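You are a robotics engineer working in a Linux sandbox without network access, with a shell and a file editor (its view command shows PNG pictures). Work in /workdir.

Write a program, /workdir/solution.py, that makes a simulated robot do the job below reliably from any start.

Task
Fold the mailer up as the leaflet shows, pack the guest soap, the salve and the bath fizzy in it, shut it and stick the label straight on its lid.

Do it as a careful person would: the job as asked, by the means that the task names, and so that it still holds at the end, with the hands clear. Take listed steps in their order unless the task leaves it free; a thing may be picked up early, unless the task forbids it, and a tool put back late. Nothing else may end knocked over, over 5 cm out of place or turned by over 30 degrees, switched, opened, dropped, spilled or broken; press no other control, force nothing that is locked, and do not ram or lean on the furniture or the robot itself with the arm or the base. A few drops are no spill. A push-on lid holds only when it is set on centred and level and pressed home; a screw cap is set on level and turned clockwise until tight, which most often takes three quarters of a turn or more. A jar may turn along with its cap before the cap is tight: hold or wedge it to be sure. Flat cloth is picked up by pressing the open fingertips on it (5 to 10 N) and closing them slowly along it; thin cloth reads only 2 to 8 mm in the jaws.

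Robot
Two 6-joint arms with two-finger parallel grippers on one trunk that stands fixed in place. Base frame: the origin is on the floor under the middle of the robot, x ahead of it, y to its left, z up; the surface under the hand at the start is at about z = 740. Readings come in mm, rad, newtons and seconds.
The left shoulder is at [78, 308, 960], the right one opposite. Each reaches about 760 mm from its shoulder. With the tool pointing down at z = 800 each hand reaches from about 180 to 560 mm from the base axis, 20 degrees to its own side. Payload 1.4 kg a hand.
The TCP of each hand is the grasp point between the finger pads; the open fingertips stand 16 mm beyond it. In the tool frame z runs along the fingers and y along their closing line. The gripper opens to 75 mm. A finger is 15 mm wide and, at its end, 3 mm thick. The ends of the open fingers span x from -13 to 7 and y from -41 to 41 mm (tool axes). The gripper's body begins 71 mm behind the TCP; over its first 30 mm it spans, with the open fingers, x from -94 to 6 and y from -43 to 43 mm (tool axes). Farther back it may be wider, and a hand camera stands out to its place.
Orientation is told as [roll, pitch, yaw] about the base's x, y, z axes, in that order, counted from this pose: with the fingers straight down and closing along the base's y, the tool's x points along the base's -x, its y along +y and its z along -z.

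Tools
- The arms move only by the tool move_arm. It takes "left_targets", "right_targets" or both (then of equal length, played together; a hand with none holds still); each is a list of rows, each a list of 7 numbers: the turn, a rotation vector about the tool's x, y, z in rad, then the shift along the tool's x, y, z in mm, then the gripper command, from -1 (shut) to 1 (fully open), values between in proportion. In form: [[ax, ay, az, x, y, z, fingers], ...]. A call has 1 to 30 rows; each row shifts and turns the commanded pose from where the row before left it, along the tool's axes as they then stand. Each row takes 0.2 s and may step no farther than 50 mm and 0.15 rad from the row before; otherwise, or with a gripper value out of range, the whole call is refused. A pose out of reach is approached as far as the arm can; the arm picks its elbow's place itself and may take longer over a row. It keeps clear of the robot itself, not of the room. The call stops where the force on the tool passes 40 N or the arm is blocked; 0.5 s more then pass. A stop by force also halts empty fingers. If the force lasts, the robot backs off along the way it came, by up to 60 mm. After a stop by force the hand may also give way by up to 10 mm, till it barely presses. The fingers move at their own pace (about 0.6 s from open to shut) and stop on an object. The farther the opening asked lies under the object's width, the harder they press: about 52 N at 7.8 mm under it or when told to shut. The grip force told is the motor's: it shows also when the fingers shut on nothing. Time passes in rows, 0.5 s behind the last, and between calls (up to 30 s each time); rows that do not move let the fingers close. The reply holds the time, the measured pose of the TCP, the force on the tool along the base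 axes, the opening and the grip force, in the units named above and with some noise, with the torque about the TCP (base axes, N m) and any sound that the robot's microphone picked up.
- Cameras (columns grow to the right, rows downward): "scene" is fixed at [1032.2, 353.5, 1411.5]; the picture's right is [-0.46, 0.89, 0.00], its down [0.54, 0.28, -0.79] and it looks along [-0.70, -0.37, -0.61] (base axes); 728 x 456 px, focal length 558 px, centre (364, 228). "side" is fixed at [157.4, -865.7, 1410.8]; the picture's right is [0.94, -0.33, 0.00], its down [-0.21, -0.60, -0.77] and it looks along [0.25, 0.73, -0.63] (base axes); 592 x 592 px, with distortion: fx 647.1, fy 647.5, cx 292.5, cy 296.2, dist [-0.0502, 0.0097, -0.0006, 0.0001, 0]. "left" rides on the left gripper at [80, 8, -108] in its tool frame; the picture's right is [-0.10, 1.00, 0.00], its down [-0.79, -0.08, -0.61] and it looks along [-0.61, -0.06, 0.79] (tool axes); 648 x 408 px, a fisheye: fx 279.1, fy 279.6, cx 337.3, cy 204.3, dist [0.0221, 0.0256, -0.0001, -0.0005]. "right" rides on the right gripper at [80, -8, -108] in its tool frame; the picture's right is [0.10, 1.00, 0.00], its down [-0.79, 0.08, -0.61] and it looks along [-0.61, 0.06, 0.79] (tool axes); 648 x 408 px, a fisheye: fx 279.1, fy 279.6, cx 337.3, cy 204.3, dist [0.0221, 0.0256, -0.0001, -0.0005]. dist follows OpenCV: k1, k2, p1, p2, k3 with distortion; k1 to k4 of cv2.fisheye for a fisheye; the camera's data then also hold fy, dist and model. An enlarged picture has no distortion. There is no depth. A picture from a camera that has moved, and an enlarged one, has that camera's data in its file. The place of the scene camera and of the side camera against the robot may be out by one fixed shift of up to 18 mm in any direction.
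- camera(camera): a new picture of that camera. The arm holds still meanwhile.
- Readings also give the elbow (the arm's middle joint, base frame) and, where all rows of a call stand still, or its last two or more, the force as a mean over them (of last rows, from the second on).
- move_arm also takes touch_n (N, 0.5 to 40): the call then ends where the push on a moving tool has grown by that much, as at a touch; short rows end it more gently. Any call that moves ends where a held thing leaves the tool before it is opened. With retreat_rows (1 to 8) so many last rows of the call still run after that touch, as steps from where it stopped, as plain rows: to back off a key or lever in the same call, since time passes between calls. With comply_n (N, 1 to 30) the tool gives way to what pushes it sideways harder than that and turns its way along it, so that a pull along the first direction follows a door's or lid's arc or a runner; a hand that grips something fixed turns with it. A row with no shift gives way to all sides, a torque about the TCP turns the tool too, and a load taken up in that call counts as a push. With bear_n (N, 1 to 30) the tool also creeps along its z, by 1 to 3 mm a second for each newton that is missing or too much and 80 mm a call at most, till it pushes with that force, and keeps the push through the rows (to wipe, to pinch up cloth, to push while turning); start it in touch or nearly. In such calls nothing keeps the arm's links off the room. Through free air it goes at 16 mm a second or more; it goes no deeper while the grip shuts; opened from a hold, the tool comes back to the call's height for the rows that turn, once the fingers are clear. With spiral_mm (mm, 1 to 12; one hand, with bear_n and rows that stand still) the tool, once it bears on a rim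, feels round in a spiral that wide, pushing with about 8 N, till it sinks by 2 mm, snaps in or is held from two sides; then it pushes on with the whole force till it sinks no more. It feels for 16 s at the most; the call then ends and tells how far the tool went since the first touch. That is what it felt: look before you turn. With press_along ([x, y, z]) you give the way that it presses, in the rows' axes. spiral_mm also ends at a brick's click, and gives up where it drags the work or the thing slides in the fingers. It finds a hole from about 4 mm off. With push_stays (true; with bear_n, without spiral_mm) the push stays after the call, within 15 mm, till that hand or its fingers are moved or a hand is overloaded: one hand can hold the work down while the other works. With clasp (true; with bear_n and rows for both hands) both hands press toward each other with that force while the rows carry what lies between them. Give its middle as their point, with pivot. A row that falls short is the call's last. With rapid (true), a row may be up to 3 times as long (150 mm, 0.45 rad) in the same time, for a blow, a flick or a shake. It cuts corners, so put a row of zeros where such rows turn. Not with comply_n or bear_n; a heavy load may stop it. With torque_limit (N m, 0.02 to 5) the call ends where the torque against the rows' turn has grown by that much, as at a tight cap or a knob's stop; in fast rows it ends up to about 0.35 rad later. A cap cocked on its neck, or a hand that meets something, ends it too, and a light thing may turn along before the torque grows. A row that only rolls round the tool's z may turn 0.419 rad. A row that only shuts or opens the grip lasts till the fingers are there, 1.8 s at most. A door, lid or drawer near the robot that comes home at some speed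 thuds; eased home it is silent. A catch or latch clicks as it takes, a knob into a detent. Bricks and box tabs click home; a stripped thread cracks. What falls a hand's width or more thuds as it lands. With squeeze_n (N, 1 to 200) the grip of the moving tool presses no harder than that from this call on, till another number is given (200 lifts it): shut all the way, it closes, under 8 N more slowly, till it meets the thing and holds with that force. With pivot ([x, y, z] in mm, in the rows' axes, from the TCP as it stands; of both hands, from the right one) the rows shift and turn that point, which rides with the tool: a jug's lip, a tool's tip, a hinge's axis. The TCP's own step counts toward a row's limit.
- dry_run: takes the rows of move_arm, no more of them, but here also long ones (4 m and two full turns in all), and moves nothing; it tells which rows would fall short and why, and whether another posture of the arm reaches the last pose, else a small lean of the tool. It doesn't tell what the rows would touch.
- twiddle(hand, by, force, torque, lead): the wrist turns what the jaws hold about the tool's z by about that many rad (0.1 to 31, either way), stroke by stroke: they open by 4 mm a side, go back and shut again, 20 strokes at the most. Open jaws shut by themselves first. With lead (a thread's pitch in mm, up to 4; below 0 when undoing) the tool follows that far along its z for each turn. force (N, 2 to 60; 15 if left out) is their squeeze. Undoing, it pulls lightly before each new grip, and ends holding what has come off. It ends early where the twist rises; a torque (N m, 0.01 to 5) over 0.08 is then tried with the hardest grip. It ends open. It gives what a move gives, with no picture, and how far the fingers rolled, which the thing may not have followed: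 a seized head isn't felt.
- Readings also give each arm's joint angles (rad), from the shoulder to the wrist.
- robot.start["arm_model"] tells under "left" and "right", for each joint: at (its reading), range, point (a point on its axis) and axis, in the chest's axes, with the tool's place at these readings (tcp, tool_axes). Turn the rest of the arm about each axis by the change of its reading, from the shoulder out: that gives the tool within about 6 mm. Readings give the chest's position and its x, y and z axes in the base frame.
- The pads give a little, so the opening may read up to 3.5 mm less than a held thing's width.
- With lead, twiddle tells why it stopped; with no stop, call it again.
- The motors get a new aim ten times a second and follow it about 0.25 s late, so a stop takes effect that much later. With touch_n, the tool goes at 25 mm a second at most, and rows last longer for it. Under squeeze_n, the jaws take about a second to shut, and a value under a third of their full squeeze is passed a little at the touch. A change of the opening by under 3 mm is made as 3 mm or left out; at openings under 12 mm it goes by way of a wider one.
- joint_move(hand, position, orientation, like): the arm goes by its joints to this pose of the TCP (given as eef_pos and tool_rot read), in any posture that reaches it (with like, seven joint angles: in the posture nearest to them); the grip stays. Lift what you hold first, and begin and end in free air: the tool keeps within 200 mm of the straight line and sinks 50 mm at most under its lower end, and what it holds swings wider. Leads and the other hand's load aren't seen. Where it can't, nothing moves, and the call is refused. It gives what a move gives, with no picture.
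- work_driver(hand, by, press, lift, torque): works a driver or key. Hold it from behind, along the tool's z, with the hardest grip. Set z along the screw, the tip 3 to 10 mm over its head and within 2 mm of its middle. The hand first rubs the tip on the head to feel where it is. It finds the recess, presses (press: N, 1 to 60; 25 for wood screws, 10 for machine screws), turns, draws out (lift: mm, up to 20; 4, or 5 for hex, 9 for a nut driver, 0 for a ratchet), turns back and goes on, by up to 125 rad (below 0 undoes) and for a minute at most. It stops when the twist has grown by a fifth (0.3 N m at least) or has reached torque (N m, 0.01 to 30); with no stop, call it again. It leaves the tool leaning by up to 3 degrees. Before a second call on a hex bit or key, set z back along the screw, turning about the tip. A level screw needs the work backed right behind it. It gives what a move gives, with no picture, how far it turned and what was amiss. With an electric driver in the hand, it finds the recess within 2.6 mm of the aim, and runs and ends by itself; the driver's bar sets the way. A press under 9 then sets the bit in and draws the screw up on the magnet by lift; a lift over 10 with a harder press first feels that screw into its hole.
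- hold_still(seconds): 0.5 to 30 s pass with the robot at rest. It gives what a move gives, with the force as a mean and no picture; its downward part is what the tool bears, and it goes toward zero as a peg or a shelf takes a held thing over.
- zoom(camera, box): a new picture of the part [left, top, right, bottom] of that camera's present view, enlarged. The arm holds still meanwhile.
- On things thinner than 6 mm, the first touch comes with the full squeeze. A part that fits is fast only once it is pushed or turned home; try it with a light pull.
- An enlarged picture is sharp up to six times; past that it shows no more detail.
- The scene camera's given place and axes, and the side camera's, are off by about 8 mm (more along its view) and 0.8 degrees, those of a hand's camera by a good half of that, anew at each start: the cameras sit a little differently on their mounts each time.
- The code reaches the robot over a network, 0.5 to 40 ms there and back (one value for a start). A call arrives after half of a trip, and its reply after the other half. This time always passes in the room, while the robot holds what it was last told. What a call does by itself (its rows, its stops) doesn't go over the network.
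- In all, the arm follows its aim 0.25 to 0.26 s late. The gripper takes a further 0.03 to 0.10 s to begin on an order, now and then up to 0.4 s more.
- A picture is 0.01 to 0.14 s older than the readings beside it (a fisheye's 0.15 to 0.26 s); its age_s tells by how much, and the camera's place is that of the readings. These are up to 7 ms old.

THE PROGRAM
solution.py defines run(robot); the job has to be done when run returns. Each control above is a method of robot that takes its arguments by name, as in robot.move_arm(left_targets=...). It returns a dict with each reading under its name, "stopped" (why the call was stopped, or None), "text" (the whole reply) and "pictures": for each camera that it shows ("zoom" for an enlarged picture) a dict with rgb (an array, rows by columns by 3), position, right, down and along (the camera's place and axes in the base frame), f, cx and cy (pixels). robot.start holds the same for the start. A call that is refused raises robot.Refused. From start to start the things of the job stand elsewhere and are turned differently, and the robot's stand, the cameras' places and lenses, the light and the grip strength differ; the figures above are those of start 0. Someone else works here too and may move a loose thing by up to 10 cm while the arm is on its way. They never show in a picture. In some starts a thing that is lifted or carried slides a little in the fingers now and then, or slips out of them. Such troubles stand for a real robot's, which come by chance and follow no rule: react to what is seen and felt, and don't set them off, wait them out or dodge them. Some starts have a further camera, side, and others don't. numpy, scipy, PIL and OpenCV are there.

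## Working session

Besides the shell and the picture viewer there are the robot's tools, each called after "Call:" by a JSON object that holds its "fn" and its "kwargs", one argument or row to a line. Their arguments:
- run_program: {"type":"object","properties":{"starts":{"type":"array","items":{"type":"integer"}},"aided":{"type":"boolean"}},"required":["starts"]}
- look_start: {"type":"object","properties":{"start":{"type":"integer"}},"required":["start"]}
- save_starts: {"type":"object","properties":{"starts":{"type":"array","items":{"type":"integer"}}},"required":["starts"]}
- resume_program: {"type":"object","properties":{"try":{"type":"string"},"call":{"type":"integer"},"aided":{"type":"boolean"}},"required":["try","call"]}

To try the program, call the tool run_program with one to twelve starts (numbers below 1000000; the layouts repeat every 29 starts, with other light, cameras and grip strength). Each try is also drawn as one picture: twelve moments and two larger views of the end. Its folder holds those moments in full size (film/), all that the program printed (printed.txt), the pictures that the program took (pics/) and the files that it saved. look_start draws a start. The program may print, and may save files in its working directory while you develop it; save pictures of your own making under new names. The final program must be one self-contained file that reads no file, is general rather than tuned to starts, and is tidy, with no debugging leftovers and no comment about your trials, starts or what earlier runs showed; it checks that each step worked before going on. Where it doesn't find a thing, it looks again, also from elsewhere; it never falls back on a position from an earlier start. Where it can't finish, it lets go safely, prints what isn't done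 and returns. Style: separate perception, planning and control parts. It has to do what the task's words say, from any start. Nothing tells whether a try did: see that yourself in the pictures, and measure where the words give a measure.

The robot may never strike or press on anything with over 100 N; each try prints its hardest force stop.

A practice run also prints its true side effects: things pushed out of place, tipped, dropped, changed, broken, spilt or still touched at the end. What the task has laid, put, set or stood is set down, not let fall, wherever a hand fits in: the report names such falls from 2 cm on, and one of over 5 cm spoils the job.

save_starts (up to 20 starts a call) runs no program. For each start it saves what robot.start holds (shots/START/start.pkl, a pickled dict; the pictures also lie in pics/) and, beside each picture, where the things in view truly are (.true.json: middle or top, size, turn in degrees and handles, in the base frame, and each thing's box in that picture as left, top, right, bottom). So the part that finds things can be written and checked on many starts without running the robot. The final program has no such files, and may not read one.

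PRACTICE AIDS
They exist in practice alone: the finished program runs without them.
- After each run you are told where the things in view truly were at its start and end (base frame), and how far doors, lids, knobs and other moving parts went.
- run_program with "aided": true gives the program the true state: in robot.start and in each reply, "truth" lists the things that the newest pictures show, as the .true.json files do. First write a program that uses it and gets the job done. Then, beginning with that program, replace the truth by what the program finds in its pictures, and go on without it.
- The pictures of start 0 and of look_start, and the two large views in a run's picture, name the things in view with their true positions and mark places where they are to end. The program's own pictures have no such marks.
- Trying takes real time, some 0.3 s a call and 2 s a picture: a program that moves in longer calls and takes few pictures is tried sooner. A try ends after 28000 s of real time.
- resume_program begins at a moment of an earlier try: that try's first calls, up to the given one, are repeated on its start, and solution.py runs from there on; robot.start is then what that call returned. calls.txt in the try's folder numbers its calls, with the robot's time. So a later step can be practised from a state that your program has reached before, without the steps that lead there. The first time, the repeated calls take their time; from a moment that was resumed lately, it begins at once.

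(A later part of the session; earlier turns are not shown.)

View /workdir/runs/112_start25/p01_fail.png

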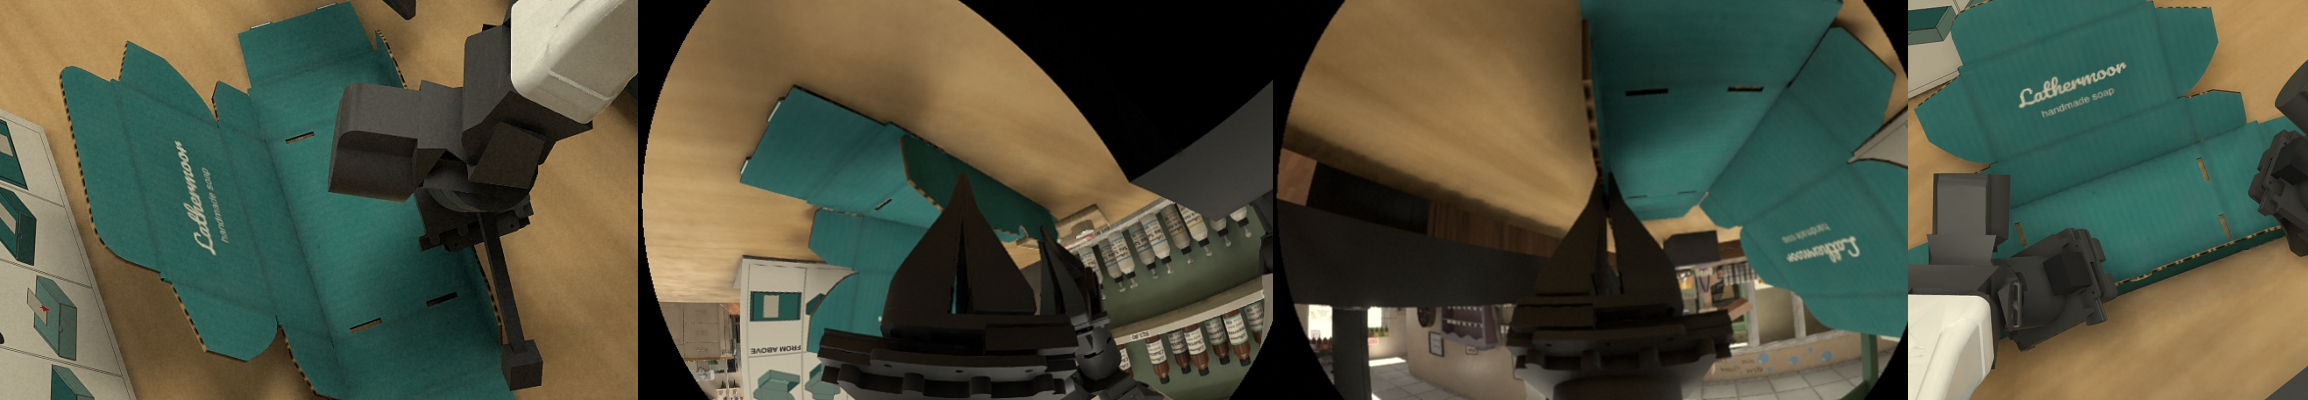

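```bash
cd /workdir && cat src/42_room.py && sed -n 1,200p vw.py | grep -n "def " && head -12 runs/112_start25/log.txt | cut -c1-220
```

```text
HAND_BALLS = np.array([(86, -8, -131, 21), (40, -8, -135, 8), (-50, 0, -58, 14), (-44, 0, -135, 30),
                       (-44, 0, -175, 34), *((x, y, -92, 14) for x in (-84, -44, -4) for y in (-33, 33))])
FINGER_BALLS = np.array([(0, 0, -5, 6), (-6, 0, -18, 11), (-4, 4, -38, 10), (-29, 4, -38, 10), (-6, 10, -62, 14),
                         (-42, 8, -60, 14), (-75, 10, -74, 14)])


def arm_balls(hand, angles, opening=None, bare=0.0, load=()):
    """Balls (x, y, z, radius) that fill an arm; with an opening also its fingers, but for `bare` mm."""
    tip, joints, axes = arm_chain(angles)
    balls = HAND_BALLS if opening is None else np.vstack(
        [HAND_BALLS] + [(FINGER_BALLS + (0, opening / 2, 0, 0)) * (1, side, 1, 1) for side in (-1, 1)])
    balls = np.vstack([balls[balls[:, 2] < -bare], *load])
    forearm = joints[3] + np.outer((0, 60, 120, 180), rotation(FOREARM_BEND * axes[2]) @ unit(joints[2] - joints[3]))
    centres = np.vstack([apply(tip, balls[:, :3]), joints[4] - 61 * axes[4], joints[2], forearm])
    return np.c_[centres * (1, SIDE[hand], 1), np.r_[balls[:, 3], 42, 72, 46, 36, 42, 76]]


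def mailer_points(angles):
    frames = panel_frames(angles)
    return np.vstack([apply(frames[name], panel.samples) for name, panel in PANELS.items()])


def mailer_balls(box, angles):
    """Small balls that cover the mailer."""
    return np.pad(apply(box, mailer_points(angles)), ((0, 0), (0, 1)), constant_values=CARD)


def gap_between(balls, others):
    return (cdist(balls[:, :3], others[:, :3]) - balls[:, 3:] - others[:, 3]).min()


def box_distance(points, centre, half):
    beyond = np.abs(points - centre) - half
    return np.linalg.norm(np.maximum(beyond, 0), axis=-1) + np.minimum(beyond.max(-1), 0)


TRUNK, SHOULDERS = ((0, 0, 821), (157, 440, 33)), ((60, 0, 905), (42, 342, 55))


class Room:
    """What stands around the mailer, as blocks: each a frame, a middle in it and half its size."""

    def __init__(self):
        self.blocks = {"trunk": (np.eye(4), *TRUNK), "unexplored": (on_table(0, 0, 0), 0, (2000, 2000, 70))}
        self.set_limit(560)
        self.table_edge = 0.0
        self.loads = {hand: [] for hand in HANDS}
        self.misread = {hand: np.zeros(3) for hand in HANDS}   # the robot keeps clear of itself by its readings

    def set_leaflet(self, foot):
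        self.blocks["leaflet"] = (foot @ turn_about((0, 0, 0), RIGHTWARD, -20), (0, 200, 0), (900, 200, 400))

    def set_limit(self, y):
        self.blocks["beyond"] = (on_table(0, y + 500, 0), 0, (2000, 500, 2000))

    def furnish(self, label, goods):
        """The label lies on its feeder, and the goods on a tray beyond which the arms don't go."""
        soap, salve, fizzy = (goods[name][:2, 3] for name in GOODS)
        tray = on_table(*(0.4 * soap + 0.3 * salve + 0.3 * fizzy), np.degrees(np.arctan2(*(soap - fizzy)[::-1])) - 106)
        del self.blocks["unexplored"]
        self.blocks["tray"] = (tray, 0, (85, 110, 15))
        self.set_limit(max(410, *apply(tray, [(*corner, 0) for corner in rectangle(85, 110)])[:, 1] + 20))
        self.set_feeder(label)

    def set_feeder(self, label):
        self.blocks |= {"feeder": (label, (0, 38, -LABEL_HEIGHT), (60, 60, 76)), "label": (label, 0, (30, 45, 1))}

    def clearance(self, points, *names):
        """How far points are from the nearest block, or from the nearest of these."""
        return np.min([box_distance((points - frame[:3, 3]) @ frame[:3, :3], middle, half)
                       for frame, middle, half in map(self.blocks.get, names or self.blocks)], 0)

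    def from_rim(self, points):
        """How near points come to the tray's rim, as seen from above."""
        frame, _, half = self.blocks["tray"]
        return np.abs(box_distance(apply(inverse(frame), points)[:, :2], 0, half[:2])).min()

    def within_bounds(self, points):
        """Whether points lie over the part of the table on which the left hand works."""
        return (self.clearance(points, "leaflet", "beyond") > 20) & (points[..., 0] > self.table_edge) & (points[..., 1] > -150)

    @contextlib.contextmanager
    def loaded(self, hand, balls):
        """Meanwhile a hand carries what these balls, in the frame of its fingertips, cover."""
        self.loads[hand] = balls
        try:
            yield
        finally:
            self.loads[hand] = []

    def in_the_way(self, hand, tip, opening):
        """Balls round an arm that the other one has to keep off, both in truth and by the readings."""
        balls = arm_balls(hand, joint_angles(hand, tip), opening) + (0, 0, 0, 4)
        return np.vstack([balls, balls + (*(self.misread[hand] - self.misread[OTHER[hand]]), 0)])

    def free(self, hand, balls):
        body = [box_distance(balls[:, :3] + self.misread[hand], *part) for part in (TRUNK, SHOULDERS)]
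        return (np.min([self.clearance(balls[:, :3]), balls[:, 2] - TABLE_Z, *body], 0) - balls[:, 3]).min()

    def margin(self, hand, tip, opening=None):
        """How much room (mm) an arm has at this pose; a degree to a joint's end counts as 2 mm."""
        angles = joint_angles(hand, tip)
        ends = 2 * np.degrees(np.r_[angles - JOINT_LOW, JOINT_HIGH - angles].min())
        if ends < 0:
            return ends - separation(as_right(hand, arm_chain(angles)[0]), tip)[0]
        ends = min(ends, 10 + spare_reach(angles))
        if opening is not None:
            ends = min(ends, self.clearance(finger_edges(tip, opening)).min() + 10)
        return min(self.free(hand, arm_balls(hand, angles)), ends)

    def space(self, hand, tip, obstacles, opening=0.0):
        """The same, with these obstacles in the room."""
        return min(self.margin(hand, tip), gap_between(arm_balls(hand, joint_angles(hand, tip), opening), obstacles))

    def route(self, hand, start, goal, opening, obstacles, care=1):
        """Poses on a short way through the joints' space that keeps off the room and the obstacles."""
        def clearance(angles):
            balls = arm_balls(hand, angles, opening, load=self.loads[hand])
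            return np.array([self.free(hand, balls), gap_between(balls, obstacles)])

        def steps(*corners):
            return np.vstack([np.linspace(a, b, 2 + int(np.abs((b - a) * JOINT_LEVER).max() / 18))[1:]
                              for a, b in zip(corners, corners[1:])])

        def corners():
            """Ways round the straight one, then ways by the arm's place of rest; each with its drawback."""
            detours = np.random.default_rng(0).normal(size=(150, 6)) * np.linspace(0, 160, 150)[:, None] / JOINT_LEVER
            yield from ((0.0, first + np.outer((0.2, 0.8), last - first) + detour) for detour in detours)
            yield from ((40.0, [joint_angles(hand, rest_pose(hand)) + detour]) for detour in detours[::3])

        first, last = (joint_angles(hand, within_reach(hand, tip)) for tip in (start, goal))
        at_first, at_last = clearance(first), clearance(last)
        best, least = None, np.inf
        for lack, via in corners():
            way = steps(first, *np.clip(via, JOINT_LOW + 0.1, JOINT_HIGH - 0.05), last)
            count = np.arange(len(way))[:, None]
            wanted = np.minimum(ELBOW_ROOM * care ** 0.5, np.minimum(at_first + 2 * care * count, at_last + 2 * count[::-1]) - 2)
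            for index in np.argsort(count[:, 0] % 5, kind="stable"):
                lack += np.sum(np.maximum(wanted[index] - clearance(way[index]), 0) ** 2)
                if lack >= least:
                    break
            else:
                best, least = way, lack
                if lack == 0:
                    break
        return [as_right(hand, arm_chain(angles)[0]) for angles in best[-3::-2][::-1]] + [goal]


5:def load(d,want=''):
13:def montage(ims,cols,w=480,name='/workdir/tmp/m.png'):
17:def tr(V,name):
23:    def persistent_load(s,n): return getattr(lib,n)
24:def ck(path): return Up(io.BytesIO(pickle.load(open(path,'rb'))['blob'])).load()
26:def start_views(s):
30:def true_room(s):
34:def tname(n):
37:def abbr(n): return ''.join(w[0] for w in n.split()) if ' ' in n else n
38:def observations(d):
47:def decode(xs):
52:def true_state(V):
59:            def err(a):
63:def wire(v,box,angles,col=(255,0,0),im=None):
67:def why(room,hand,tip,opening=None):
    calibrate (18, '215,-127,-95') 8.8s
    find_leaflet 595,-110,-102 0.3s
    find_table_edge 162 0.2s
===== explore call 74
    find_goods {'bath fizzy': '462,201,0', 'guest soap': '462,321,-14', 'salve': '410,264,0'} 0.6s
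    find_goods {'bath fizzy': '463,203,0', 'guest soap': '464,326,-13', 'salve': '412,268,0'} 0.2s
    find_label {'label': '316,-531,-110'} 0.3s
    find_label {'label': '315,-528,-110'} 0.2s
===== place_blank call 93
    plan_place flat 215,-127,-95 (-11) -> 225,-47,-71 (20) 2.5s
#98   observe place_blank None 215,-127,-95 moved -0,-0,-0    0.7s
#100 t122 place_blank L(-141,1,13) F(-1,-2,2) g0.0 R(195,-1,13) F(-0,-0,2) g0.0 |  | off 0,0,0 z0 tilt0
```

```bash
cd /workdir && cat tmp/r2.py; sed -n 67,90p vw.py; for l in $(seq 0 28); do for d in $(ls -d runs/1[01]*_start* | tac); do s=${d##*start}; if [ $((s % 29)) = $l ] && grep -aq find_leaflet $d/log.txt; then echo "$l $d $(grep -a 'find_leaflet\|find_table_edge\|calibrate' $d/log.txt | awk '{print $2 $3}' | sed 's/[0-9.]*s$//' | tr '\n' ' ') $(grep -a plan_place $d/log.txt | sed 's/.*plan_place //; s/ [-0-9,]* (.*) -> / /; s/ [0-9.]*s$//' | tr '\n' ';')"; break; fi; done; done | cut -c1-230
```

```text
import pickle,glob,numpy as np,sys
for d in sorted(sum((glob.glob(f'runs/{r}_*') for r in sys.argv[1:]),[])):
    last={}; out=[]
    with open(d+'/views.pkl','rb') as f:
        while True:
            try: x=pickle.load(f)
            except EOFError: break
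            for t in x['truth']:
                if t['name'] in('salve','guest soap','bath fizzy','label feeder','gift order tray'):
                    c=np.array(t['centre']); p=last.get(t['name'])
                    if p is not None and 6<np.linalg.norm(c-p[0])<130 and abs(c[2]-p[0][2])<2 and (abs(c[1])>120): out.append(f"{t['name']} {(c-p[0])[:2].round()} #{p[1]}{p[2]}-#{x['n']}{x['tag']}")
                    last[t['name']]=c,x['n'],x['tag']
    if out: print(d[5:],out)
def why(room,hand,tip,opening=None):
    a=joint_angles(hand,tip); e=2*np.degrees(np.r_[a-JOINT_LOW,JOINT_HIGH-a]); C={f'J{e.argmin()%6+1}{"-+"[e.argmin()//6]}':e.min(),'reach':10+spare_reach(a)}
    B=arm_balls(hand,a); d=B[:,2]-TABLE_Z-B[:,3]; C[f'table{d.argmin()}']=d.min()
    for n,(f,m,h) in room.blocks.items():
        d=box_distance((B[:,:3]-f[:3,3])@f[:3,:3],m,h)-B[:,3]; C[f'{n[:4]}{d.argmin()}']=d.min()
    k=min(C,key=C.get); return f'{C[k]:.0f}{k}'
0 runs/111_start145 (17,'310,-199,-70') 630,-230,-   flat 318,-103,-90 (26);walls 362,-90,-88 (15);walls 370,-150,-100 (25);ears 353,-101,-90 (18);right side 407,-168,-85 (27);ears 353,-100,-90 (19);right side 407,-168,-85 (27);ea
1 runs/111_start146 (18,'417,-58,-77') 735,-20,-   flat 371,-71,-98 (25);walls 378,-50,-92 (26);lid 380,8,-91 (19);lid 380,8,-91 (19);
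2 runs/111_start147 (16,'388,-165,-59') 685,-245,-   flat 278,-112,-88 (16);walls 370,-177,-98 (21);walls 370,-177,-98 (21);ears 350,-160,-92 (10);ears 350,-160,-92 (10);right side 354,-164,-91 (18);left side 359,-172,-90 (26);pac
3 runs/112_start148 (18,'416,-47,-102') 725,-55,-   flat 373,-73,-99 (25);ears 369,-51,-90 (29);lid 382,-3,-90 (19);
4 runs/111_start149 (18,'324,-87,-117') 680,-55,-   flat 332,-76,-91 (26);walls 372,-99,-93 (25);walls 372,-99,-93 (25);walls 372,-99,-93 (25);
5 runs/111_start150 (18,'426,-54,-106') 720,-95,-   flat 364,-69,-96 (25);walls 374,-70,-92 (26);walls 374,-70,-92 (26);ears 370,-67,-90 (19);ears 370,-67,-90 (19);left side 364,-73,-88 (26);lid 375,13,-91 (22);
6 runs/111_start151 (18,'226,-91,-100') 570,-135,-   flat 252,-101,-84 (13);walls 359,-83,-88 (12);walls 359,-83,-88 (12);walls 359,-76,-88 (12);ears 363,-41,-96 (17);ears 362,-40,-96 (17);right side 373,-13,-90 (26);lid 382,2,-90
7 runs/110_start123 (18,'421,-46,-95') 765,-165,-   flat 350,-50,-93 (26);walls 377,-44,-92 (26);ears 377,-41,-91 (26);lid 386,13,-91 (17);
8 runs/109_start124 (18,'267,-112,-61') 575,-75,-   flat 273,-93,-84 (19);walls 360,-91,-88 (13);ears 357,-19,-91 (24);right side 358,-11,-92 (26);lid 381,-0,-90 (19);
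9 runs/110_start125 (18,'260,-79,-108') 640,-110,-   flat 318,-64,-89 (26);walls 373,-49,-91 (26);lid 382,2,-90 (19);
10 runs/112_start126 (18,'268,-78,-61') 635,-50,-   flat 284,-63,-82 (25);walls 376,-50,-89 (13);ears 363,-57,-89 (24);right side 489,-14,-89 (26);ears 363,-57,-89 (24);right side 489,-14,-89 (26);lid 383,-2,-90 (18);
11 runs/110_start127 (18,'258,-120,-80') 625,-155,-   flat 293,-88,-85 (24);walls 373,-46,-91 (26);lid 383,9,-91 (18);
12 runs/110_start128 (18,'381,-5,-85') 660,-90,-   flat 319,-18,-87 (25);walls 372,6,-90 (25);ears 373,6,-87 (25);right side 495,37,-87 (26);packing 383,-8,-89 (26);lid 383,5,-90 (18);
13 runs/110_start129 (18,'271,-25,-123') 615,-135,-   flat 271,-1,-79 (25);walls 374,-17,-90 (25);ears 353,-21,-92 (20);lid 383,-3,-90 (18);
14 runs/110_start130 (17,'413,-113,-101') 770,-85,-   flat 346,-108,-94 (26);walls 374,-109,-95 (26);ears 378,-107,-97 (24);left side 375,-112,-91 (27);lid 382,0,-90 (19);
15 runs/112_start131 (17,'291,-195,-56') 610,-215,-   flat 291,-107,-88 (20);walls 373,-149,-97 (25);ears 347,-105,-88 (10);right side 380,-113,-76 (25);ears 347,-104,-87 (11);right side 381,-114,-75 (25);left side 378,-172,-90 (2
16 runs/110_start132 (18,'427,-7,-86') 720,-20,-   flat 365,-52,-96 (24);ears 364,-37,-90 (26);lid 377,8,-91 (21);
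17 runs/110_start133 (17,'206,-209,-111') 580,-170,-   flat 289,-143,-96 (13);walls 369,-79,-92 (22);ears 379,-62,-100 (18);packing 378,-28,-89 (29);lid 381,-11,-89 (17);
18 runs/110_start134 (18,'493,-87,-122') 775,10,-   flat 353,-54,-94 (26);walls 381,-37,-92 (26);ears 381,-17,-90 (27);lid 383,1,-90 (18);
19 runs/111_start135 (18,'289,-42,-115') 610,-190,-   flat 261,-57,-77 (24);walls 390,-95,-97 (26);ears 356,-37,-93 (22);ears 356,-35,-93 (21);right side 376,-49,-88 (25);lid 387,-16,-89 (15);lid 387,-15,-89 (15);
20 runs/112_start20 (18,'369,-17,-105') 725,-100,-   flat 372,-72,-98 (25);walls 374,-57,-92 (26);lid 383,1,-90 (18);
21 runs/112_start21 (18,'271,-72,-115') 555,-55,-   flat 266,-120,-90 (12);walls 353,-132,-88 (6);ears 359,-107,-94 (16);right side 361,-84,-91 (26);ears 359,-107,-94 (16);right side 361,-84,-90 (26);lid 383,7,-91 (18);
22 runs/112_start22 (17,'370,-168,-91') 690,-170,-   flat 335,-110,-91 (26);walls 376,-130,-98 (25);ears 356,-81,-88 (18);right side 343,-60,-88 (8);left side 356,-92,-90 (26);lid 384,-5,-90 (17);
23 runs/112_start23 (18,'332,-32,-76') 670,-175,-   flat 336,-39,-90 (26);walls 373,-38,-91 (26);right side 366,-26,-90 (26);lid 382,1,-90 (19);
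24 runs/112_start24 (17,'323,-136,-111') 605,-185,-   flat 260,-28,-77 (24);walls 374,-59,-97 (29);ears 359,-51,-94 (17);right side 475,-50,-91 (16);left side 461,-69,-90 (26);lid 384,9,-91 (18);
25 runs/112_start25 (18,'215,-127,-95') 595,-110,-   flat 225,-47,-71 (20);walls 383,-71,-102 (22);ears 350,-59,-97 (-15);ears 350,-59,-97 (-15);ears 350,-59,-97 (-15);
26 runs/112_start26 (17,'246,-183,-87') 615,-85,-   flat 288,-81,-84 (24);walls 372,-142,-97 (26);ears 392,-137,-100 (26);lid 385,-13,-89 (17);
27 runs/112_start27 (16,'362,-216,-87') 670,-135,-   flat 320,-147,-97 (19);walls 394,-138,-100 (26);ears 353,-143,-93 (13);right side 533,-100,-95 (26);left side 493,-115,-93 (26);packing 441,-89,-90 (27);lid 382,-23,-88 (15);
28 runs/112_start28 (18,'273,-9,-93') 615,-90,-   flat 299,-24,-84 (26);walls 374,-37,-91 (26);
```

```bash
cd /workdir && sed -n 1,140p src/45_folds.py
```

```text
# The strokes below are laid out in the box frame for the right hand; `for_hand` mirrors them.

class Waypoint:
    """Where a hand is to be, how far open, and with what force (N) it is to push there.

    With `finger`, the position is that of the inner face of the finger that lies in that direction.
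    """

    def __init__(self, position, heading, lean=(0, 0), opening=0.0, force=(0, 0, 0), finger=None):
        self.pose = grip(position, heading, lean)
        if finger is not None:
            self.pose = self.pose @ pose((0, -np.sign(self.pose[:3, 1] @ finger) * opening / 2, 0))
        self.opening = opening
        self.force = np.array(force, float)

    def but(self, shift=(0, 0, 0), back=0.0, **changes):
        """A copy that is shifted, drawn back along the fingers, or otherwise changed."""
        result = copy.copy(self)
        vars(result).update(changes)
        result.pose = pose(shift) @ result.pose @ pose((0, 0, -back))
        return result

    def against(self, direction, newtons=0.0):
        """A copy whose fingertips' foremost corner in that direction, not their middle, is there."""
        reach = np.abs(np.asarray(direction) @ self.pose[:3, :2]) @ (TIP_WIDTH / 2, TIP_THICKNESS)
        return self.but(-reach * np.asarray(direction), force=newtons * np.asarray(direction))


def for_hand(hand, stroke):
    if hand == "right":
        return stroke
    flip = np.diag([-1.0, 1.0, 1.0, 1.0])
    return [step.but(pose=flip @ step.pose @ MIRROR, force=flip[:3, :3] @ step.force) for step in stroke]


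def placed(frame, stroke):
    return [step.but(pose=frame @ step.pose) for step in stroke]


def pushing_panel(name, spot, angles, heading, lean, newtons=0.0):
    """Shut fingertips on the outer face of a panel, at a spot given as in the flat blank."""
    frame = panel_frames(angles)[name]
    return Waypoint(apply(frame, (*spot, 0)), heading, lean).against(frame[:3, 2], newtons)


def pin_down(spot, heading, lean, against=(0, 0)):
    """A fingertip comes down on the flat card and keeps it from sliding."""
    touch = Waypoint((*spot, CARD), heading, lean).against(DOWN)
    stroke = [touch.but((0, 0, 70)), touch.but((0, 0, 6)), touch.but(force=15 * DOWN)]
    return stroke + any(against) * [touch.but(force=20 * DOWN + 6 * np.array([*against, 0]))]


def plan_pin(room, hand, box, spots, obstacles, against=(0, 0)):
    """The most upright pin, on the earliest of these spots, that leaves the arm enough room."""
    def merit(choice):
        rank, heading, *lean = choice
        above, low = (box @ step.pose for step in for_hand(hand, pin_down(spots[rank], heading, lean)[:2]))
        angles = joint_angles(hand, low)
        space = min(room.margin(hand, above), room.margin(hand, low), gap_between(arm_balls(hand, angles), obstacles),
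                    gap_between(arm_balls(hand, angles, 0.0, 30), obstacles) + 8)
        return min(space, 22) - 0.1 * np.hypot(*lean) - 0.01 * abs(heading) - 2 * rank

    rank, heading, *lean = max(itertools.product(range(len(spots)), range(-90, 31, 15), range(0, 49, 8),
                                                        range(-32, 9, 8)), key=merit)
    return pin_down(spots[rank], heading, lean, against)


def drag(hand, motion, spot, heading, *lean):
    """A fingertip presses on the mailer and takes part in this motion of it over the table."""
    touch = Waypoint(spot, heading, lean).against(DOWN)
    way = place_of(motion) * (SIDE[hand], 1, SIDE[hand]) * DRAG_EXCESS
    poses = [moved(np.eye(4), *share * way) @ touch.pose for share in np.linspace(0, 1, 5)]
    pull = 12 * (DOWN + 0.5 * unit(poses[-1][:3, 3] - poses[0][:3, 3]))
    end = touch.but(pose=poses[-1])
    return ([touch.but((0, 0, 70)), touch.but((0, 0, 6)), touch.but(force=12 * DOWN)]
            + [touch.but(pose=p, force=pull) for p in poses] + [end.but((0, 0, 6)), end.but((0, 0, 80))])


def plan_drag(room, box, goal):
    """For each hand, its stroke in a drag by both; the farther apart they press, the better the blank turns."""
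    def options(hand, spot):
        for heading, *lean in itertools.product(range(-120, 1, 30), (-12, 0, 12, 25), (-25, -10, 8, 24)):
            stroke = drag(hand, inverse(box) @ goal, (*spot, CARD), heading, *lean)
            tips = [box @ step.pose for step in for_hand(hand, stroke[:2] + stroke[-2:])]
            space = min(25, *(min(room.margin(hand, tip, 0.0), tip[0, 3] - room.table_edge) for tip in tips))
            yield (space - np.hypot(*lean) / 10 + spot[0] / 12, stroke,
                   [room.in_the_way(hand, tip, 0.0) for tip in tips[1:3]])

    def best(hand):
        return [option for spot in ((195, 0), (140, 0), (120, 85), (72, 20), (72, 170))
                for option in sorted(options(hand, spot), key=lambda option: -option[0])[:8]]

    left, right = max(itertools.product(*map(best, HANDS)),
                      key=lambda pair: pair[0][0] + pair[1][0] + min(20, *map(gap_between, pair[0][2], pair[1][2])))
    return {"left": left[1], "right": right[1]}


def bracing_flap(angle, thrust=THRUST, press=0.0):
    """One finger presses against the flap's cut edge, so that friction takes the flap along."""
    along = cosd(angle) * RIGHTWARD - sind(angle) * DOWN
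    return Waypoint((87, 172, 0.5) + 48 * along, -90, (11, 0), FORK, press * DOWN - thrust * along, finger=RIGHTWARD)


def brace_flap():
    """The fingertip, firmly on the table, slides up to the flat flap."""
    beside = bracing_flap(0, 0).but((4, 0, 0))
    return [beside.but((0, 0, 60)), beside.but((0, 0, 5)), *3 * [beside.but(force=13 * DOWN)],
            *(bracing_flap(0, thrust, 13) for thrust in (3, 6, 9, THRUST))]


def lift_flap():
    """The strokes that bend the braced flap up, and that let it back."""
    return ([bracing_flap(0, THRUST, press) for press in range(12, 0, -1)] + [*map(bracing_flap, range(0, 46, 9))],
            [bracing_flap(34), bracing_flap(22), bracing_flap(18, 4), bracing_flap(18, -2)])


def scoop_flap():
    """One finger goes in under the bent-up flap."""
    def fork(x, z, lean):
        return Waypoint((x, 175, z), -90, (lean, 0), FORK, finger=RIGHTWARD)

    return [fork(146, 20, 25), fork(143, 3, 35), fork(124, 3, 38), fork(112, 11, 40), fork(103, 16, 40)]


def holding_flap(wall, flap, slant, opening=0.0, newtons=0.0):
    """Fingers round a lid flap; at no slant they come from the side, at 90 degrees from the tuck."""
    spot = np.array([107, 175, CARD / 2])
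    frames = panel_frames({"back": wall, "right flap": flap})
    flat = Waypoint(spot, -90, (90, 0), opening, newtons * frames["back"][:3, 2])
    return flat.but(pose=frames["right flap"] @ turn_about(spot, (0, 0, 1), slant) @ flat.pose)


def swing_lid(start, end, opening=0.0, effort=1 / 36):
    """The hand on the flap goes from one (wall, flap, slant) to another."""
    return [holding_flap(*hold, opening, effort * hold[0]) for hold in np.linspace(start, end, 8)]


def best_hold(room, hand, box, holds):
    """The first of these holds on the flap that leaves the arm enough room, or else most; and that room."""
    return max(((min(16, room.margin(hand, box @ for_hand(hand, [holding_flap(*hold)])[0].pose)), hold)
```

```bash
cd /workdir && sed -n 140,384p src/45_folds.py
```

```text
    return max(((min(16, room.margin(hand, box @ for_hand(hand, [holding_flap(*hold)])[0].pose)), hold)
                for hold in holds), key=lambda option: option[0])


def plan_heave(room, hand, box, goal, start=0, slants=range(-2, 31, 2)):
    """The holds with which a hand takes the lid, bends it up, lets it rest and, at `goal`, leans it back."""
    def option(wall, slant):
        rest = sprung_back(wall)
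        spaces, holds = zip(*(best_hold(room, hand, frame, [(angle, flap, slant) for flap in flaps])
                              for frame, angle, flaps in ((box, start, (50, 57, 65)), (box, wall, (24, 32, 40)),
                                                          (goal, rest, (25, 33)), (goal, rest - 25, (45, 52, 60)),
                                                          (box, wall / 2, (42,)))))
        return min(spaces) + wall / 3 - abs(slant) / 100, holds[:4]

    return max(itertools.starmap(option, itertools.product(range(78, 95, 4), slants)))[1]


def plan_second_heave(room, hand, box, first=56):
    """The holds with which a hand takes the half-raised lid, bends it over, and flattens the flap again."""
    for least, wall, last, slant, flap in itertools.product((10, 0), range(116, 90, -4), range(76, 89, 4),
                                                            range(22, 51, 4), (24, 32, 40)):
        start, bent, slack = (first, flap, slant), (wall, -7, slant), (last, -13, slant)
        stroke = for_hand(hand, leave_flap(slack) + swing_lid(bent, slack) + swing_lid(start, bent))
        if all(room.margin(hand, box @ step.pose) > least for step in stroke):
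            return start, bent, slack
    raise Failure("the back wall can't be bent over here")


def regrip_flap(hold):
    """The hand turns wide open, or its lower finger would bear the lid and drag it along."""
    return [holding_flap(*hold, opening).but((-opening / 3, 0, 0)) for opening in (51, 51, 34, 17, 0, 0)]


def retake_flap(hold, flap):
    """The hand comes steeply to a flap that stands at this angle, and so keeps off what is beside the mailer."""
    pinch = holding_flap(*hold)
    around = pinch.but((holding_flap(hold[0], flap, hold[2]).pose - pinch.pose)[:3, 3], opening=52)
    return [around.but(back=50), around, pinch]


def leave_flap(hold):
    return [holding_flap(hold[0], 0, hold[2], 50).but(back=back) for back in (0, 45)]


def catch_front_wall():
    """One finger presses the raised wall down to a known height, the other goes in under its edge."""
    def fork(y, z, opening, lean=25):
        return Waypoint((66, y, z), 0, (10, -lean), opening, finger=FORWARD)

    return [fork(-124, 85, 65), fork(-126, 17, 48), fork(-100, 12, 44), fork(-96, 17, 24), fork(-82, 32, 8),
            fork(-74, 38, 0)]


def holding_front(angle, radius=36.0, opening=0.0, x=60.0, slant=34.0):
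    """Fingers that pinch the front wall from above, their tips `radius` from its crease."""
    spot = np.array([x, -56.5 - radius, CARD / 2])
    flat = Waypoint(spot, 0, (0, -90), opening)
    return flat.but(pose=panel_frames({"front": angle})["front"] @ turn_about(spot, (0, 0, 1), slant) @ flat.pose)


def anchor_front_wall(angle):
    """The half-raised wall is held down on the table, by a hand that leans away from the lid."""
    return holding_front(angle, 42, 0, 66, 14).but(force=4 * DOWN)


def pushing_front_ear(wall, ear):
    heading, *lean = (np.interp(ear, (-25, 142), ends) for ends in ((-45, 0), (30, 20), (-5, -4)))
    return pushing_panel("right front ear", (133, -84), {"front": wall, "right front ear": ear}, heading, lean,
                         max(ear, 0) / 75)


def pushing_back_ear(wall, ear, name="right back ear", spot=(134, 89)):
    heading, *lean = (np.interp(ear, (-25, 50, 142), values) for values in
                      ((-95, -78, -10 - 1.3 * wall), (38, 38, 46), (30 - 0.4 * wall, -30, -30)))
    return pushing_panel(name, spot, {"back": wall, name: ear}, heading, lean, max(ear, 0) / 75)


def pushing_flap(wall, flap):
    step = pushing_back_ear(wall, flap, "right flap", (124, 178))
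    return step.but(force=3.5 * step.force)


def fold_ear(name, wall, degrees):
    """The stroke that pushes a wall's ear or the lid's flap round, and the one that leaves it."""
    push = functools.partial({"front": pushing_front_ear, "back": pushing_back_ear, "lid": pushing_flap}[name], wall)
    approach = [(25, -15, 60)] if name == "front" else [(45, 0, 60), (25, 0, 5)]
    slack = sprung_back(degrees) - 25
    clear = push(slack).but((0, 0, 25), back=30)
    return ([*map(push(-25).but, approach), *map(push, np.linspace(-25, degrees, 9))],
            [*map(push, np.linspace(degrees, slack, 4)), clear, clear.but((30, 0, 50))])


def bridging_ears(wall, newtons=0.0, more=0.0):
    """The rear finger's slanting edge lies on the back ear's; with the wall up the other lies on the front ear's.

    By bearing higher up on the ear's edge, the finger stands the wall up by `more` degrees.
    """
    ear = panel_frames({"back": wall + more, "right back ear": 90})["right back ear"]
    spot = apply(ear, (138 - more, 101 + 0.55 * more, CARD / 2))
    step = Waypoint(spot - (0, 4, 0), -180, (47, 0), 24, newtons * DOWN, finger=-FORWARD)
    return step.but(pose=step.pose @ pose((22, 0, 15)))


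def stand_back_wall(wall, more=0.0):
    """The fingers follow the back ear down and forward, till they bear on both ears."""
    touch = bridging_ears(wall - more, 0, more)
    return [touch.but((20, 0, 40)), touch.but((0, 0, 5))] + [
        bridging_ears(*step, more) for step in (*np.linspace((wall - more, 4), (87, 9), 5), (87, 16))]


def holding_ears(opening=0.0):
    """Fingers that pinch the ends of both ears."""
    return Waypoint((95, 4, 6), -90, (0, -28), opening)


def take_ears():
    return [holding_ears(56).but(back=60), holding_ears(56), holding_ears(8), holding_ears()]


def inner_wall(outer, bend):
    return panel_frames({"right outer": outer, "right top": bend / 2, "right inner": bend / 2})["right inner"]


def holding_wing(outer, bend, opening=0.0, more_slant=0.0):
    """Fingers that pinch the wing's free end; the hand slants to the front, or it would catch on the lid."""
    flat = Waypoint((200, -10, CARD / 2), -90, (90, 0), opening)
    return flat.but(pose=inner_wall(outer, bend) @ turn_about(flat.pose[:3, 3], DOWN, 27 + more_slant) @ flat.pose,
                    force=-RIGHTWARD * outer / 30)


def scoop_wing():
    """One finger goes in under the wing's bent-up end."""
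    def fork(x, z, lean):
        return Waypoint((x, 0, z), -90, (lean, 0), FORK, finger=RIGHTWARD)

    return [fork(230, 75, 28), fork(230, 12, 28), fork(204, 9, 34), fork(197, 16, 38),
            holding_wing(12, 42, 14), holding_wing(12, 42)]


def raise_wing(more_slant=0.0):
    return [holding_wing(*hold) for hold in np.linspace((12, 42, 0, 0), (92, 8, 0, more_slant), 7)]


def leave_wing():
    slack = holding_wing(56, 18).but(force=np.zeros(3))
    return [holding_wing(74, 14), slack, slack.but(opening=20), slack.but(back=32, opening=20)]


def roll_wing():
    """The inner finger pushes the wing up and over, till it stands between the fingers like a roof."""
    def lead(outer, bend, lean, opening, reach=35):
        return Waypoint(apply(inner_wall(outer, bend), (163 + reach, -22, 0)), -90, (lean, -21), opening,
                        finger=-RIGHTWARD)

    return [lead(35, 15, 20, 0, 74), lead(35, 15, 25, 0), lead(53, 22, 25, 30), lead(72, 45, 25, 55),
            lead(82, 70, 28, 58), lead(82, 100, 28, 58), lead(84, 108, 26, 48),
            lead(89, 120, 18, 40, 36), lead(90, 140, 5, 33, 39)]


def roll_wing_again():
    """The outer finger stands up a wing that has sprung open, and the roll goes on from there."""
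    rest = roll_wing()[5:]
    return [rest[0].but((42, 0, 60)), rest[0].but((42, 0, 6)), *rest]


def squeeze_wing(lift):
    """The fingers close the roof into a double wall, and rise so that its tabs don't drag on the floor."""
    steps = [Waypoint((x, -22, z), -90, (lean, -21), opening, finger=-RIGHTWARD).but((0, 0, lift * (z - 20) / 4))
             for x, z, lean, opening in ((74, 20, -2, 29), (80, 22, -1, 22), (86, 24, 1, 15), (90, 24, 2, DOUBLE_WALL))]
    return steps + [steps[-1].but(opening=3)]


def holding_side(newtons=0.0):
    """Fingers that pinch a double wall and push it down."""
    return Waypoint((94.5, -22, 22), -90, (0, -21), 0.0, newtons * DOWN)


def take_side():
    around = holding_side().but(opening=30)
    return [around.but((0, 0, 70)), around, holding_side()]


def pressing_side(newtons):
    """Shut fingertips come down on top of a double wall."""
    touch = Waypoint((93, -18, 62), -70, (1, -19))
    return [touch.but((0, 0, 35)), touch.but((0, 0, 5)), touch.but(force=newtons * DOWN)]


def holding_tuck(lid, tuck, slant, radius=12.0, opening=0.0):
    """Fingers that pinch the tuck, their tips `radius` from its crease: below zero they clamp the lid, too."""
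    spot = np.array([32, 223 + radius, CARD / 2])
    flat = Waypoint(spot, 0, (0, 90), opening)
    frame = panel_frames({"back": 89, "lid": lid, "tuck": tuck})["tuck"]
    return flat.but(pose=frame @ turn_about(spot, DOWN, slant) @ flat.pose)


def clamp_tuck():
    around = holding_tuck(0, 0, 22, -12, 40)
    return [around.but(back=75), around, around.but(opening=0.0), around.but(opening=0.0, force=5 * DOWN)]


def straddling_tuck(lid, tuck, opening, lean):
    """The front finger is on the tuck, the other one behind the lid."""
    frame = panel_frames({"back": 89, "lid": lid, "tuck": tuck})["tuck"]
    return Waypoint(apply(frame, (36, 265, 0)), 0, (15, lean), opening, finger=FORWARD)


def with_lid(angle, stroke):
    """A stroke that is laid out for the upright lid, for one that is lowered by this angle."""
    return placed(turn_about((0, 56.5, 59.3), RIGHTWARD, angle), stroke)


def square_flap(angle, lid=0.0):
    """Fingers pinch a folded flap from the front, below the tuck's way, and so set it to this angle."""
    around = holding_flap(89, angle, 15 + lid, 30).but((0, -8, lid / 2 - 22))
    return with_lid(lid, [around.but(back=55), around, around.but(opening=0.0)])


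def roll_tuck():
    """The front finger pushes the half-bent tuck round, till tuck and lid stand between the fingers like a roof."""
    steps = [straddling_tuck(*step) for step in ((0, 44, 50, -28), (2, 70, 60, -24), (3, 100, 60, -18),
                                                 (3, 125, 55, -10), (3, 150, 35, -7))]
    return [steps[0].but((0, 8, 12), back=15), *steps]


def pressing_lid(lid, radius, opening=0.0, lean=0.0, newtons=0.0):
    """The rear finger is on the lid, `radius` from its hinge."""
    spot = apply(panel_frames({"back": 89, "lid": lid})["lid"], (30, 114.3 + radius, 0))
    return Waypoint(spot, 0, (12, lean), opening, newtons * DOWN, finger=-FORWARD)


def lower_lid():
    """The lid is swung down by that roof, and the tuck let go only once it is inside the front wall."""
    swing = [with_lid(angle, roll_tuck())[-1].but(force=3 * DOWN) for angle in (12, 28, 42)]
    return swing + [pressing_lid(*step) for step in (
        (62, 72, 32, -48, 3), (78, 72, 32, -46, 5), (79, 74, 33, -30, 5), (79, 76, 38, -14, 5), (80, 78, 52, 0, 5),
        (91, 80, 64, 0, 6), (91, 80, 64, 0, 22))]


def press_lid(angle):
    """Shut fingertips press the lid home near its front edge."""
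    touch = pressing_lid(angle, 92)
    return [touch.but((0, 0, 45)), touch.but((0, 0, 5)), pressing_lid(91, 95, newtons=4), pressing_lid(91, 95, newtons=22)]
```

```bash
cd /workdir && cat > tmp/v1.py <<'E'
from vw import *
import sys
job=ck(sys.argv[1]); room=job.room
print('misread',{h:m.round() for h,m in room.misread.items()}, 'edge',room.table_edge)
for n,(f,m,h) in room.blocks.items(): print(n,place_of(f).round(),end='; ')
print()
def why2(room,hand,tip,opening=None):
    a=joint_angles(hand,tip); e=2*np.degrees(np.r_[a-JOINT_LOW,JOINT_HIGH-a]); C={f'J{e.argmin()%6+1}{"-+"[e.argmin()//6]}':e.min(),'reach':10+spare_reach(a)}
    B=arm_balls(hand,a); d=B[:,2]-TABLE_Z-B[:,3]; C[f'table{d.argmin()}']=d.min()
    for n,(f,m,h) in room.blocks.items():
        d=box_distance((B[:,:3]-f[:3,3])@f[:3,:3],m,h)-B[:,3]; C[f'{n[:4]}{d.argmin()}']=d.min()
    for n,p in (('T',TRUNK),('S',SHOULDERS)):
        d=box_distance(B[:,:3]+room.misread[hand],*p)-B[:,3]; C[f'{n}{d.argmin()}']=d.min()
    if opening is not None: C['fing']=room.clearance(finger_edges(tip, opening)).min() + 10
    k=min(C,key=C.get); return f'{C[k]:.0f}{k}'
def dump(stage,place):
    box=on_table(*place); angles,footing,strokes=STAGES[stage]
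    m=mailer_balls(box,angles)
    print(stage,place,{n:round(room.clearance(m[:,:3],n).min()) for n in room.blocks if room.clearance(m[:,:3],n).min()<40})
    for hand,st in strokes.items():
        print('  ',hand,' '.join(why2(room,hand,box@s.pose,s.opening) for s in for_hand(hand,st)))
if __name__=='__main__':
    for a in sys.argv[3:]: dump(sys.argv[2],eval(a))
E
./py tmp/v1.py runs/112_start25/ck_fold_right_ears.pkl ears 350,-59,-97 383,-68,-107 370,-50,-92 390,-60,-100 390,-100,-100
```

```text
misread {'left': array([-18., -16.,   8.]), 'right': array([-27.,   4.,  17.])} edge 161.70878819486032
trunk [0. 0. 0.]; beyond [  0. 921.   0.]; leaflet [ 595. -110. -102.]; guest soap [464. 326. -13.]; salve [412. 268.   0.]; bath fizzy [463. 203.   0.]; tray [448. 271. -16.]; feeder [ 315. -528. -110.]; label [ 315. -528. -110.]; 
ears (350, -59, -97) {'bath fizzy': 29, 'tray': 10}
   left 55T0 41T0 88tray0 79tray0 80tray0 75T0 88tray0 82tray0 77beyo12 80tray0 82J5- 50bath9 53table9 56table0 52table0 53bath9 56bath9 53table9 58T0 65beyo12 55table0 18T0 34T0 34T0
   right 9S0 -15T0 74T10 76J3+ 53T0 11T0 74T10 78J3+ 85J3+ 53T0 26leaf11 10leaf11 43table0 43T0 45T0 68table9 11leaf11 43table0 46T0 66J3+ 45T0 43J6+ 32J6+ 29J6+ 30J6+ 31J6+
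ears (383, -68, -107) {'bath fizzy': 34, 'tray': 15}
   left 94beyo12 70tray0 81bath0 73bath0 73salv0 70tray0 81bath0 74bath0 73J4+ 72salv0 13J3- 23reach 53table9 56table0 41tray0 58tray9 26reach 53table9 58table9 81J5- 43tray0 67T0 60table0 60table0
   right 1S0 -15T0 87J3+ 80T0 46T0 4T0 87J3+ 83J3+ 83J3+ 45T0 41leaf11 22leaf11 43table0 48J3+ 46T0 68table9 19leaf11 43table0 50J3+ 57J3+ 46T0 18J6+ 8J6+ 2J6+ 3J6+ 6J6+
ears (370, -50, -92) {'bath fizzy': 15, 'tray': -5}
   left 52T0 38T0 86tray0 79tray0 81tray0 72T0 86tray0 81tray0 74beyo12 82tray0 78beyo12 49bath9 52bath5 56table0 52table0 48bath9 48bath9 52bath5 58table9 61beyo12 55table0 25T0 44T0 44T0
   right 45trun0 13T0 88table2 90table2 85J3+ 52T0 88table2 89table2 88J4+ 84J3+ -12leaf11 -27leaf11 43table0 57table0 58table0 68table9 -23leaf11 43table0 53table0 80J5- 57table0 52J6+ 42J6+ 40J6+ 41J6+ 41J6+
ears (390, -60, -100) {'bath fizzy': 25, 'tray': 1}
   left 87beyo12 79tray0 84bath0 79tray0 74tray0 71tray0 84bath0 81tray0 83J4+ 74tray0 47reach 55bath9 53table9 56table0 42tray0 52bath9 56tray9 53table9 58table9 72beyo12 44tray0 58T0 60table0 60table0
   right 36trun0 1T0 88table2 90table2 80T0 38T0 88table2 89table2 95J4+ 80T0 3leaf11 -15leaf11 43table0 57table0 58table0 68table9 -14leaf11 43table0 53table0 75J3+ 57table0 34J6+ 24J6+ 21J6+ 22J6+ 23J6+
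ears (390, -100, -100) {'tray': 39}
   left 99T0 79tray0 89table2 84tray0 76tray0 72tray0 89table2 87tray0 86J4+ 75tray0 43reach 50reach 53table9 56table0 52table0 67tray9 49reach 53table9 58table9 86beyo12 55table0 58T0 60table0 60table0
   right 36trun0 1T0 87J3+ 86J3+ 79J3+ 38T0 87J3+ 88J3+ 87J4+ 78J3+ -5leaf11 -23leaf11 43table0 57table0 58table0 68table9 -24leaf11 43table0 53table0 79J5- 57table0 55J6+ 45J6+ 41table6 44J6+ 44J6+
```

```bash
cd /workdir && ./lg.sh 112 26 pack | cut -c1-140 | grep -av "feel_floor" | head -120; ls runs/112_start26
```

```text
===== pack call 339
    fit guest soap 1.0,0.0,0.5,0.0
    floor 2.1
    fit guest soap 0.5,0.0,0.5,0.0
#361 set_down L(-1,4,14) F(1,0,3) g47.9 | back=89 
#363 set_down L(2,4,94) F(1,1,-4) g57.8 
    fit salve 1.5,0.0,0.0,0.0
    floor -5.0
    fit salve 0.5,1.0,0.0,0.0
    find_goods {'bath fizzy': '381,166,0', 'salve': '444,232,0'}
    find_goods {'bath fizzy': '381,166,0', 'salve': '446,231,0'}
    fit salve 1.5,1.5,0.0,0.0
    floor 6.9
    fit salve -1.0,-1.5,0.0,0.0
   !![398] stopped in row 8 (left hand): the held thing left the tool; 
    find_goods {'salve': '465,220,0'}
    find_goods {'bath fizzy': '381,168,0', 'salve': '463,221,0'}
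    fit salve 2.0,-2.5,0.0,0.0
    floor -0.5
    fit salve 0.0,0.0,0.0,0.0
#430 set_down L(-54,6,18) F(1,1,1) g46.9 
#432 set_down L(-57,5,99) F(-5,-5,-2) g58.0 
    fit bath fizzy 2.5,-2.0,0.0,0.0
    floor 1.9
    fit bath fizzy -1.0,-0.5,0.0,0.0
#452 set_down L(55,4,16) F(-1,-1,1) g46.9 
#454 set_down L(53,5,98) F(0,1,-2) g58.0 
===== fold_flaps call 456
    plan_place lid 391,-138,-99 (-71) -> 385,-13,-89 (17) 1.9s
#463 hold_side R(97,-24,21) F(0,-3,1) g8.6 | off 2,0,0
#465 carry R(97,-24,23) F(1,-1,-5) g8.6 | off 3,-1,0 z2 tilt1
#466 carry R(99,-24,20) F(4,-4,2) g8.6 | off 6,1,0
#467 let_go R(101,-25,96) F(-1,0,-3) g29.6 | ri=98 | off 6,1,0
#473   observe move_box None 385,-19,-89 moved 6,0,0   
#478   observe fold_flap None 385,-19,-89 moved 0,0,0 lid=2  
#485 fold_flap L(-33,58,156) F(-6,-9,2) g2.3 | lid=-2 | off 1,2,0
#493 fold_flap R(59,45,122) F(2,-4,4) g0.0 | rf=157 | off 0,3,0
#494 held L(-34,58,156) F(-5,-5,4) g2.3 R(59,46,122) F(1,-4,2) g0.0 | off 1,3,0
#495 fold_flap R(152,8,216) F(-1,0,-3) g0.0 | rf=92 | off 1,3,0
#500   observe fold_flap right 386,-20,-88 moved 1,1,0 rf=95(92)  
#508 pinch_flap R(88,31,95) F(1,-3,4) g2.1 | rf=90 | off 0,2,0
#510 fold_flaps L(-61,61,226) F(4,7,3) g40.3 | off 0,2,0
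#512 release_flap R(87,-21,111) F(-2,2,-4) g20.1 | off 0,2,0
#518   observe fold_flap None 387,-20,-88 moved 0,1,0 lid=0  
#525 fold_flap R(34,58,151) F(-2,5,8) g2.3 | off 0,1,-1
#533 fold_flap L(-59,46,124) F(-3,-6,1) g0.0 | lf=168 | off 0,1,-1
#534 held L(-60,47,125) F(-1,-5,2) g0.0 R(34,59,151) F(0,4,6) g2.3 | off -1,1,-1
#535 fold_flap L(-149,9,220) F(1,-1,-3) g0.0 | lf=98 | off -1,1,-1
#540   observe fold_flap left 387,-19,-88 moved 0,0,0 lf=98(98)  
#547 pinch_flap L(-88,32,98) F(-1,-2,0) g2.1 | lf=91 | off -1,1,-1
===== fold_tuck call 549
#550 fold_tuck R(35,60,172) F(-4,7,0) g2.1 | off 0,1,-1
#552 fold_tuck R(38,51,168) F(-4,6,5) g2.1 | tuck=80 | off 5,-2,-2
#553 held L(-82,31,98) F(3,-3,0) g2.1 R(38,51,168) F(-3,4,4) g2.1 | off 6,-2,-2
#554 fold_tuck R(64,22,206) F(-4,4,0) g36.1 | tuck=44 | off 5,0,-1
===== roll_tuck_in call 555
#562   observe roll_tuck_in right 387,-25,-89 moved 5,0,0   
#563 roll_tuck_in R(39,51,133) F(2,-6,4) g35.3 | lf=88 tuck=144 | off 0,3,2
    held_off -1.1
#565 release_flap L(-92,-22,112) F(2,1,-6) g20.1 | off 0,3,2
===== shut_lid call 567
#568 shut_lid R(39,-1,103) F(0,1,4) g35.1 | lid=39 back=91 | off 0,0,0 z2 tilt1
#573   observe shut_lid None 386,-25,-88 moved 1,0,0 lid=38(39) pitch=-2(1)  
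#574 shut_lid R(37,-40,57) F(1,-3,24) g66.5 | lid=82 tuck=104 | off -3,-12,-5
#575 held L(-338,-88,219) F(0,-3,-2) g0.0 R(37,-40,57) F(1,-4,24) g66.5 | off -3,-12,-5
#576 shut_lid R(32,-53,165) F(-1,0,-3) g63.8 | tuck=87 lid=48 | off -3,-15,-5
===== press_lid_home call 577
#582   observe press_lid_home None 371,-24,-93 moved -2,-15,-5 lid=47(48)  
MISHAP press_lid_home the tuck has sprung out of the box
#582 at L(-328,-101,219) F(2,-4,-2) g0.0 R(37,-34,165) F(0,0,-3) g63.8 
#587 let_go L(-331,-78,297) F(1,-4,-4) g0.0 
#588 let_go R(49,-33,238) F(4,-5,-3) g61.0 
#595   observe  None 371,-24,-93 moved 0,0,0 lid=49  
----- press_lid_home again
#600   observe press_lid_home None 371,-24,-93 moved 0,0,0 lid=49  
MISHAP press_lid_home the tuck has sprung out of the box
#600 at L(-329,-100,221) F(2,-3,-2) g0.0 R(292,-66,217) F(-1,3,1) g0.0 
#605 let_go L(-335,-75,298) F(0,0,-2) g0.0 
#606 let_go R(292,-50,292) F(-1,-4,-3) g0.0 
#613   observe  None 371,-24,-93 moved 0,0,0 lid=49  
----- press_lid_home again
#618   observe press_lid_home None 371,-24,-93 moved 0,0,0 lid=49  
MISHAP press_lid_home the tuck has sprung out of the box
#618 at L(-329,-101,219) F(0,-1,-1) g0.0 R(290,-67,218) F(1,5,1) g0.0 
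#623 let_go L(-335,-76,295) F(1,-4,-4) g0.0 
#624 let_go R(290,-50,290) F(0,-5,-4) g0.0 
FAILED press the lid home the tuck has sprung out of the box
calls.txt
ck_explore.pkl
ck_fold_flaps.pkl
ck_fold_left_ears.pkl
ck_fold_left_side.pkl
ck_fold_right_ears.pkl
ck_fold_right_side.pkl
ck_fold_tuck.pkl
ck_pack.pkl
ck_place_blank.pkl
ck_press_lid_home.pkl
ck_raise_walls.pkl
ck_roll_tuck_in.pkl
ck_shut_lid.pkl
film
film.png
log.txt
p01_fail.png
p02_fail.png
p03_fail.png
pics
printed.txt
solution.py
views.pkl
```

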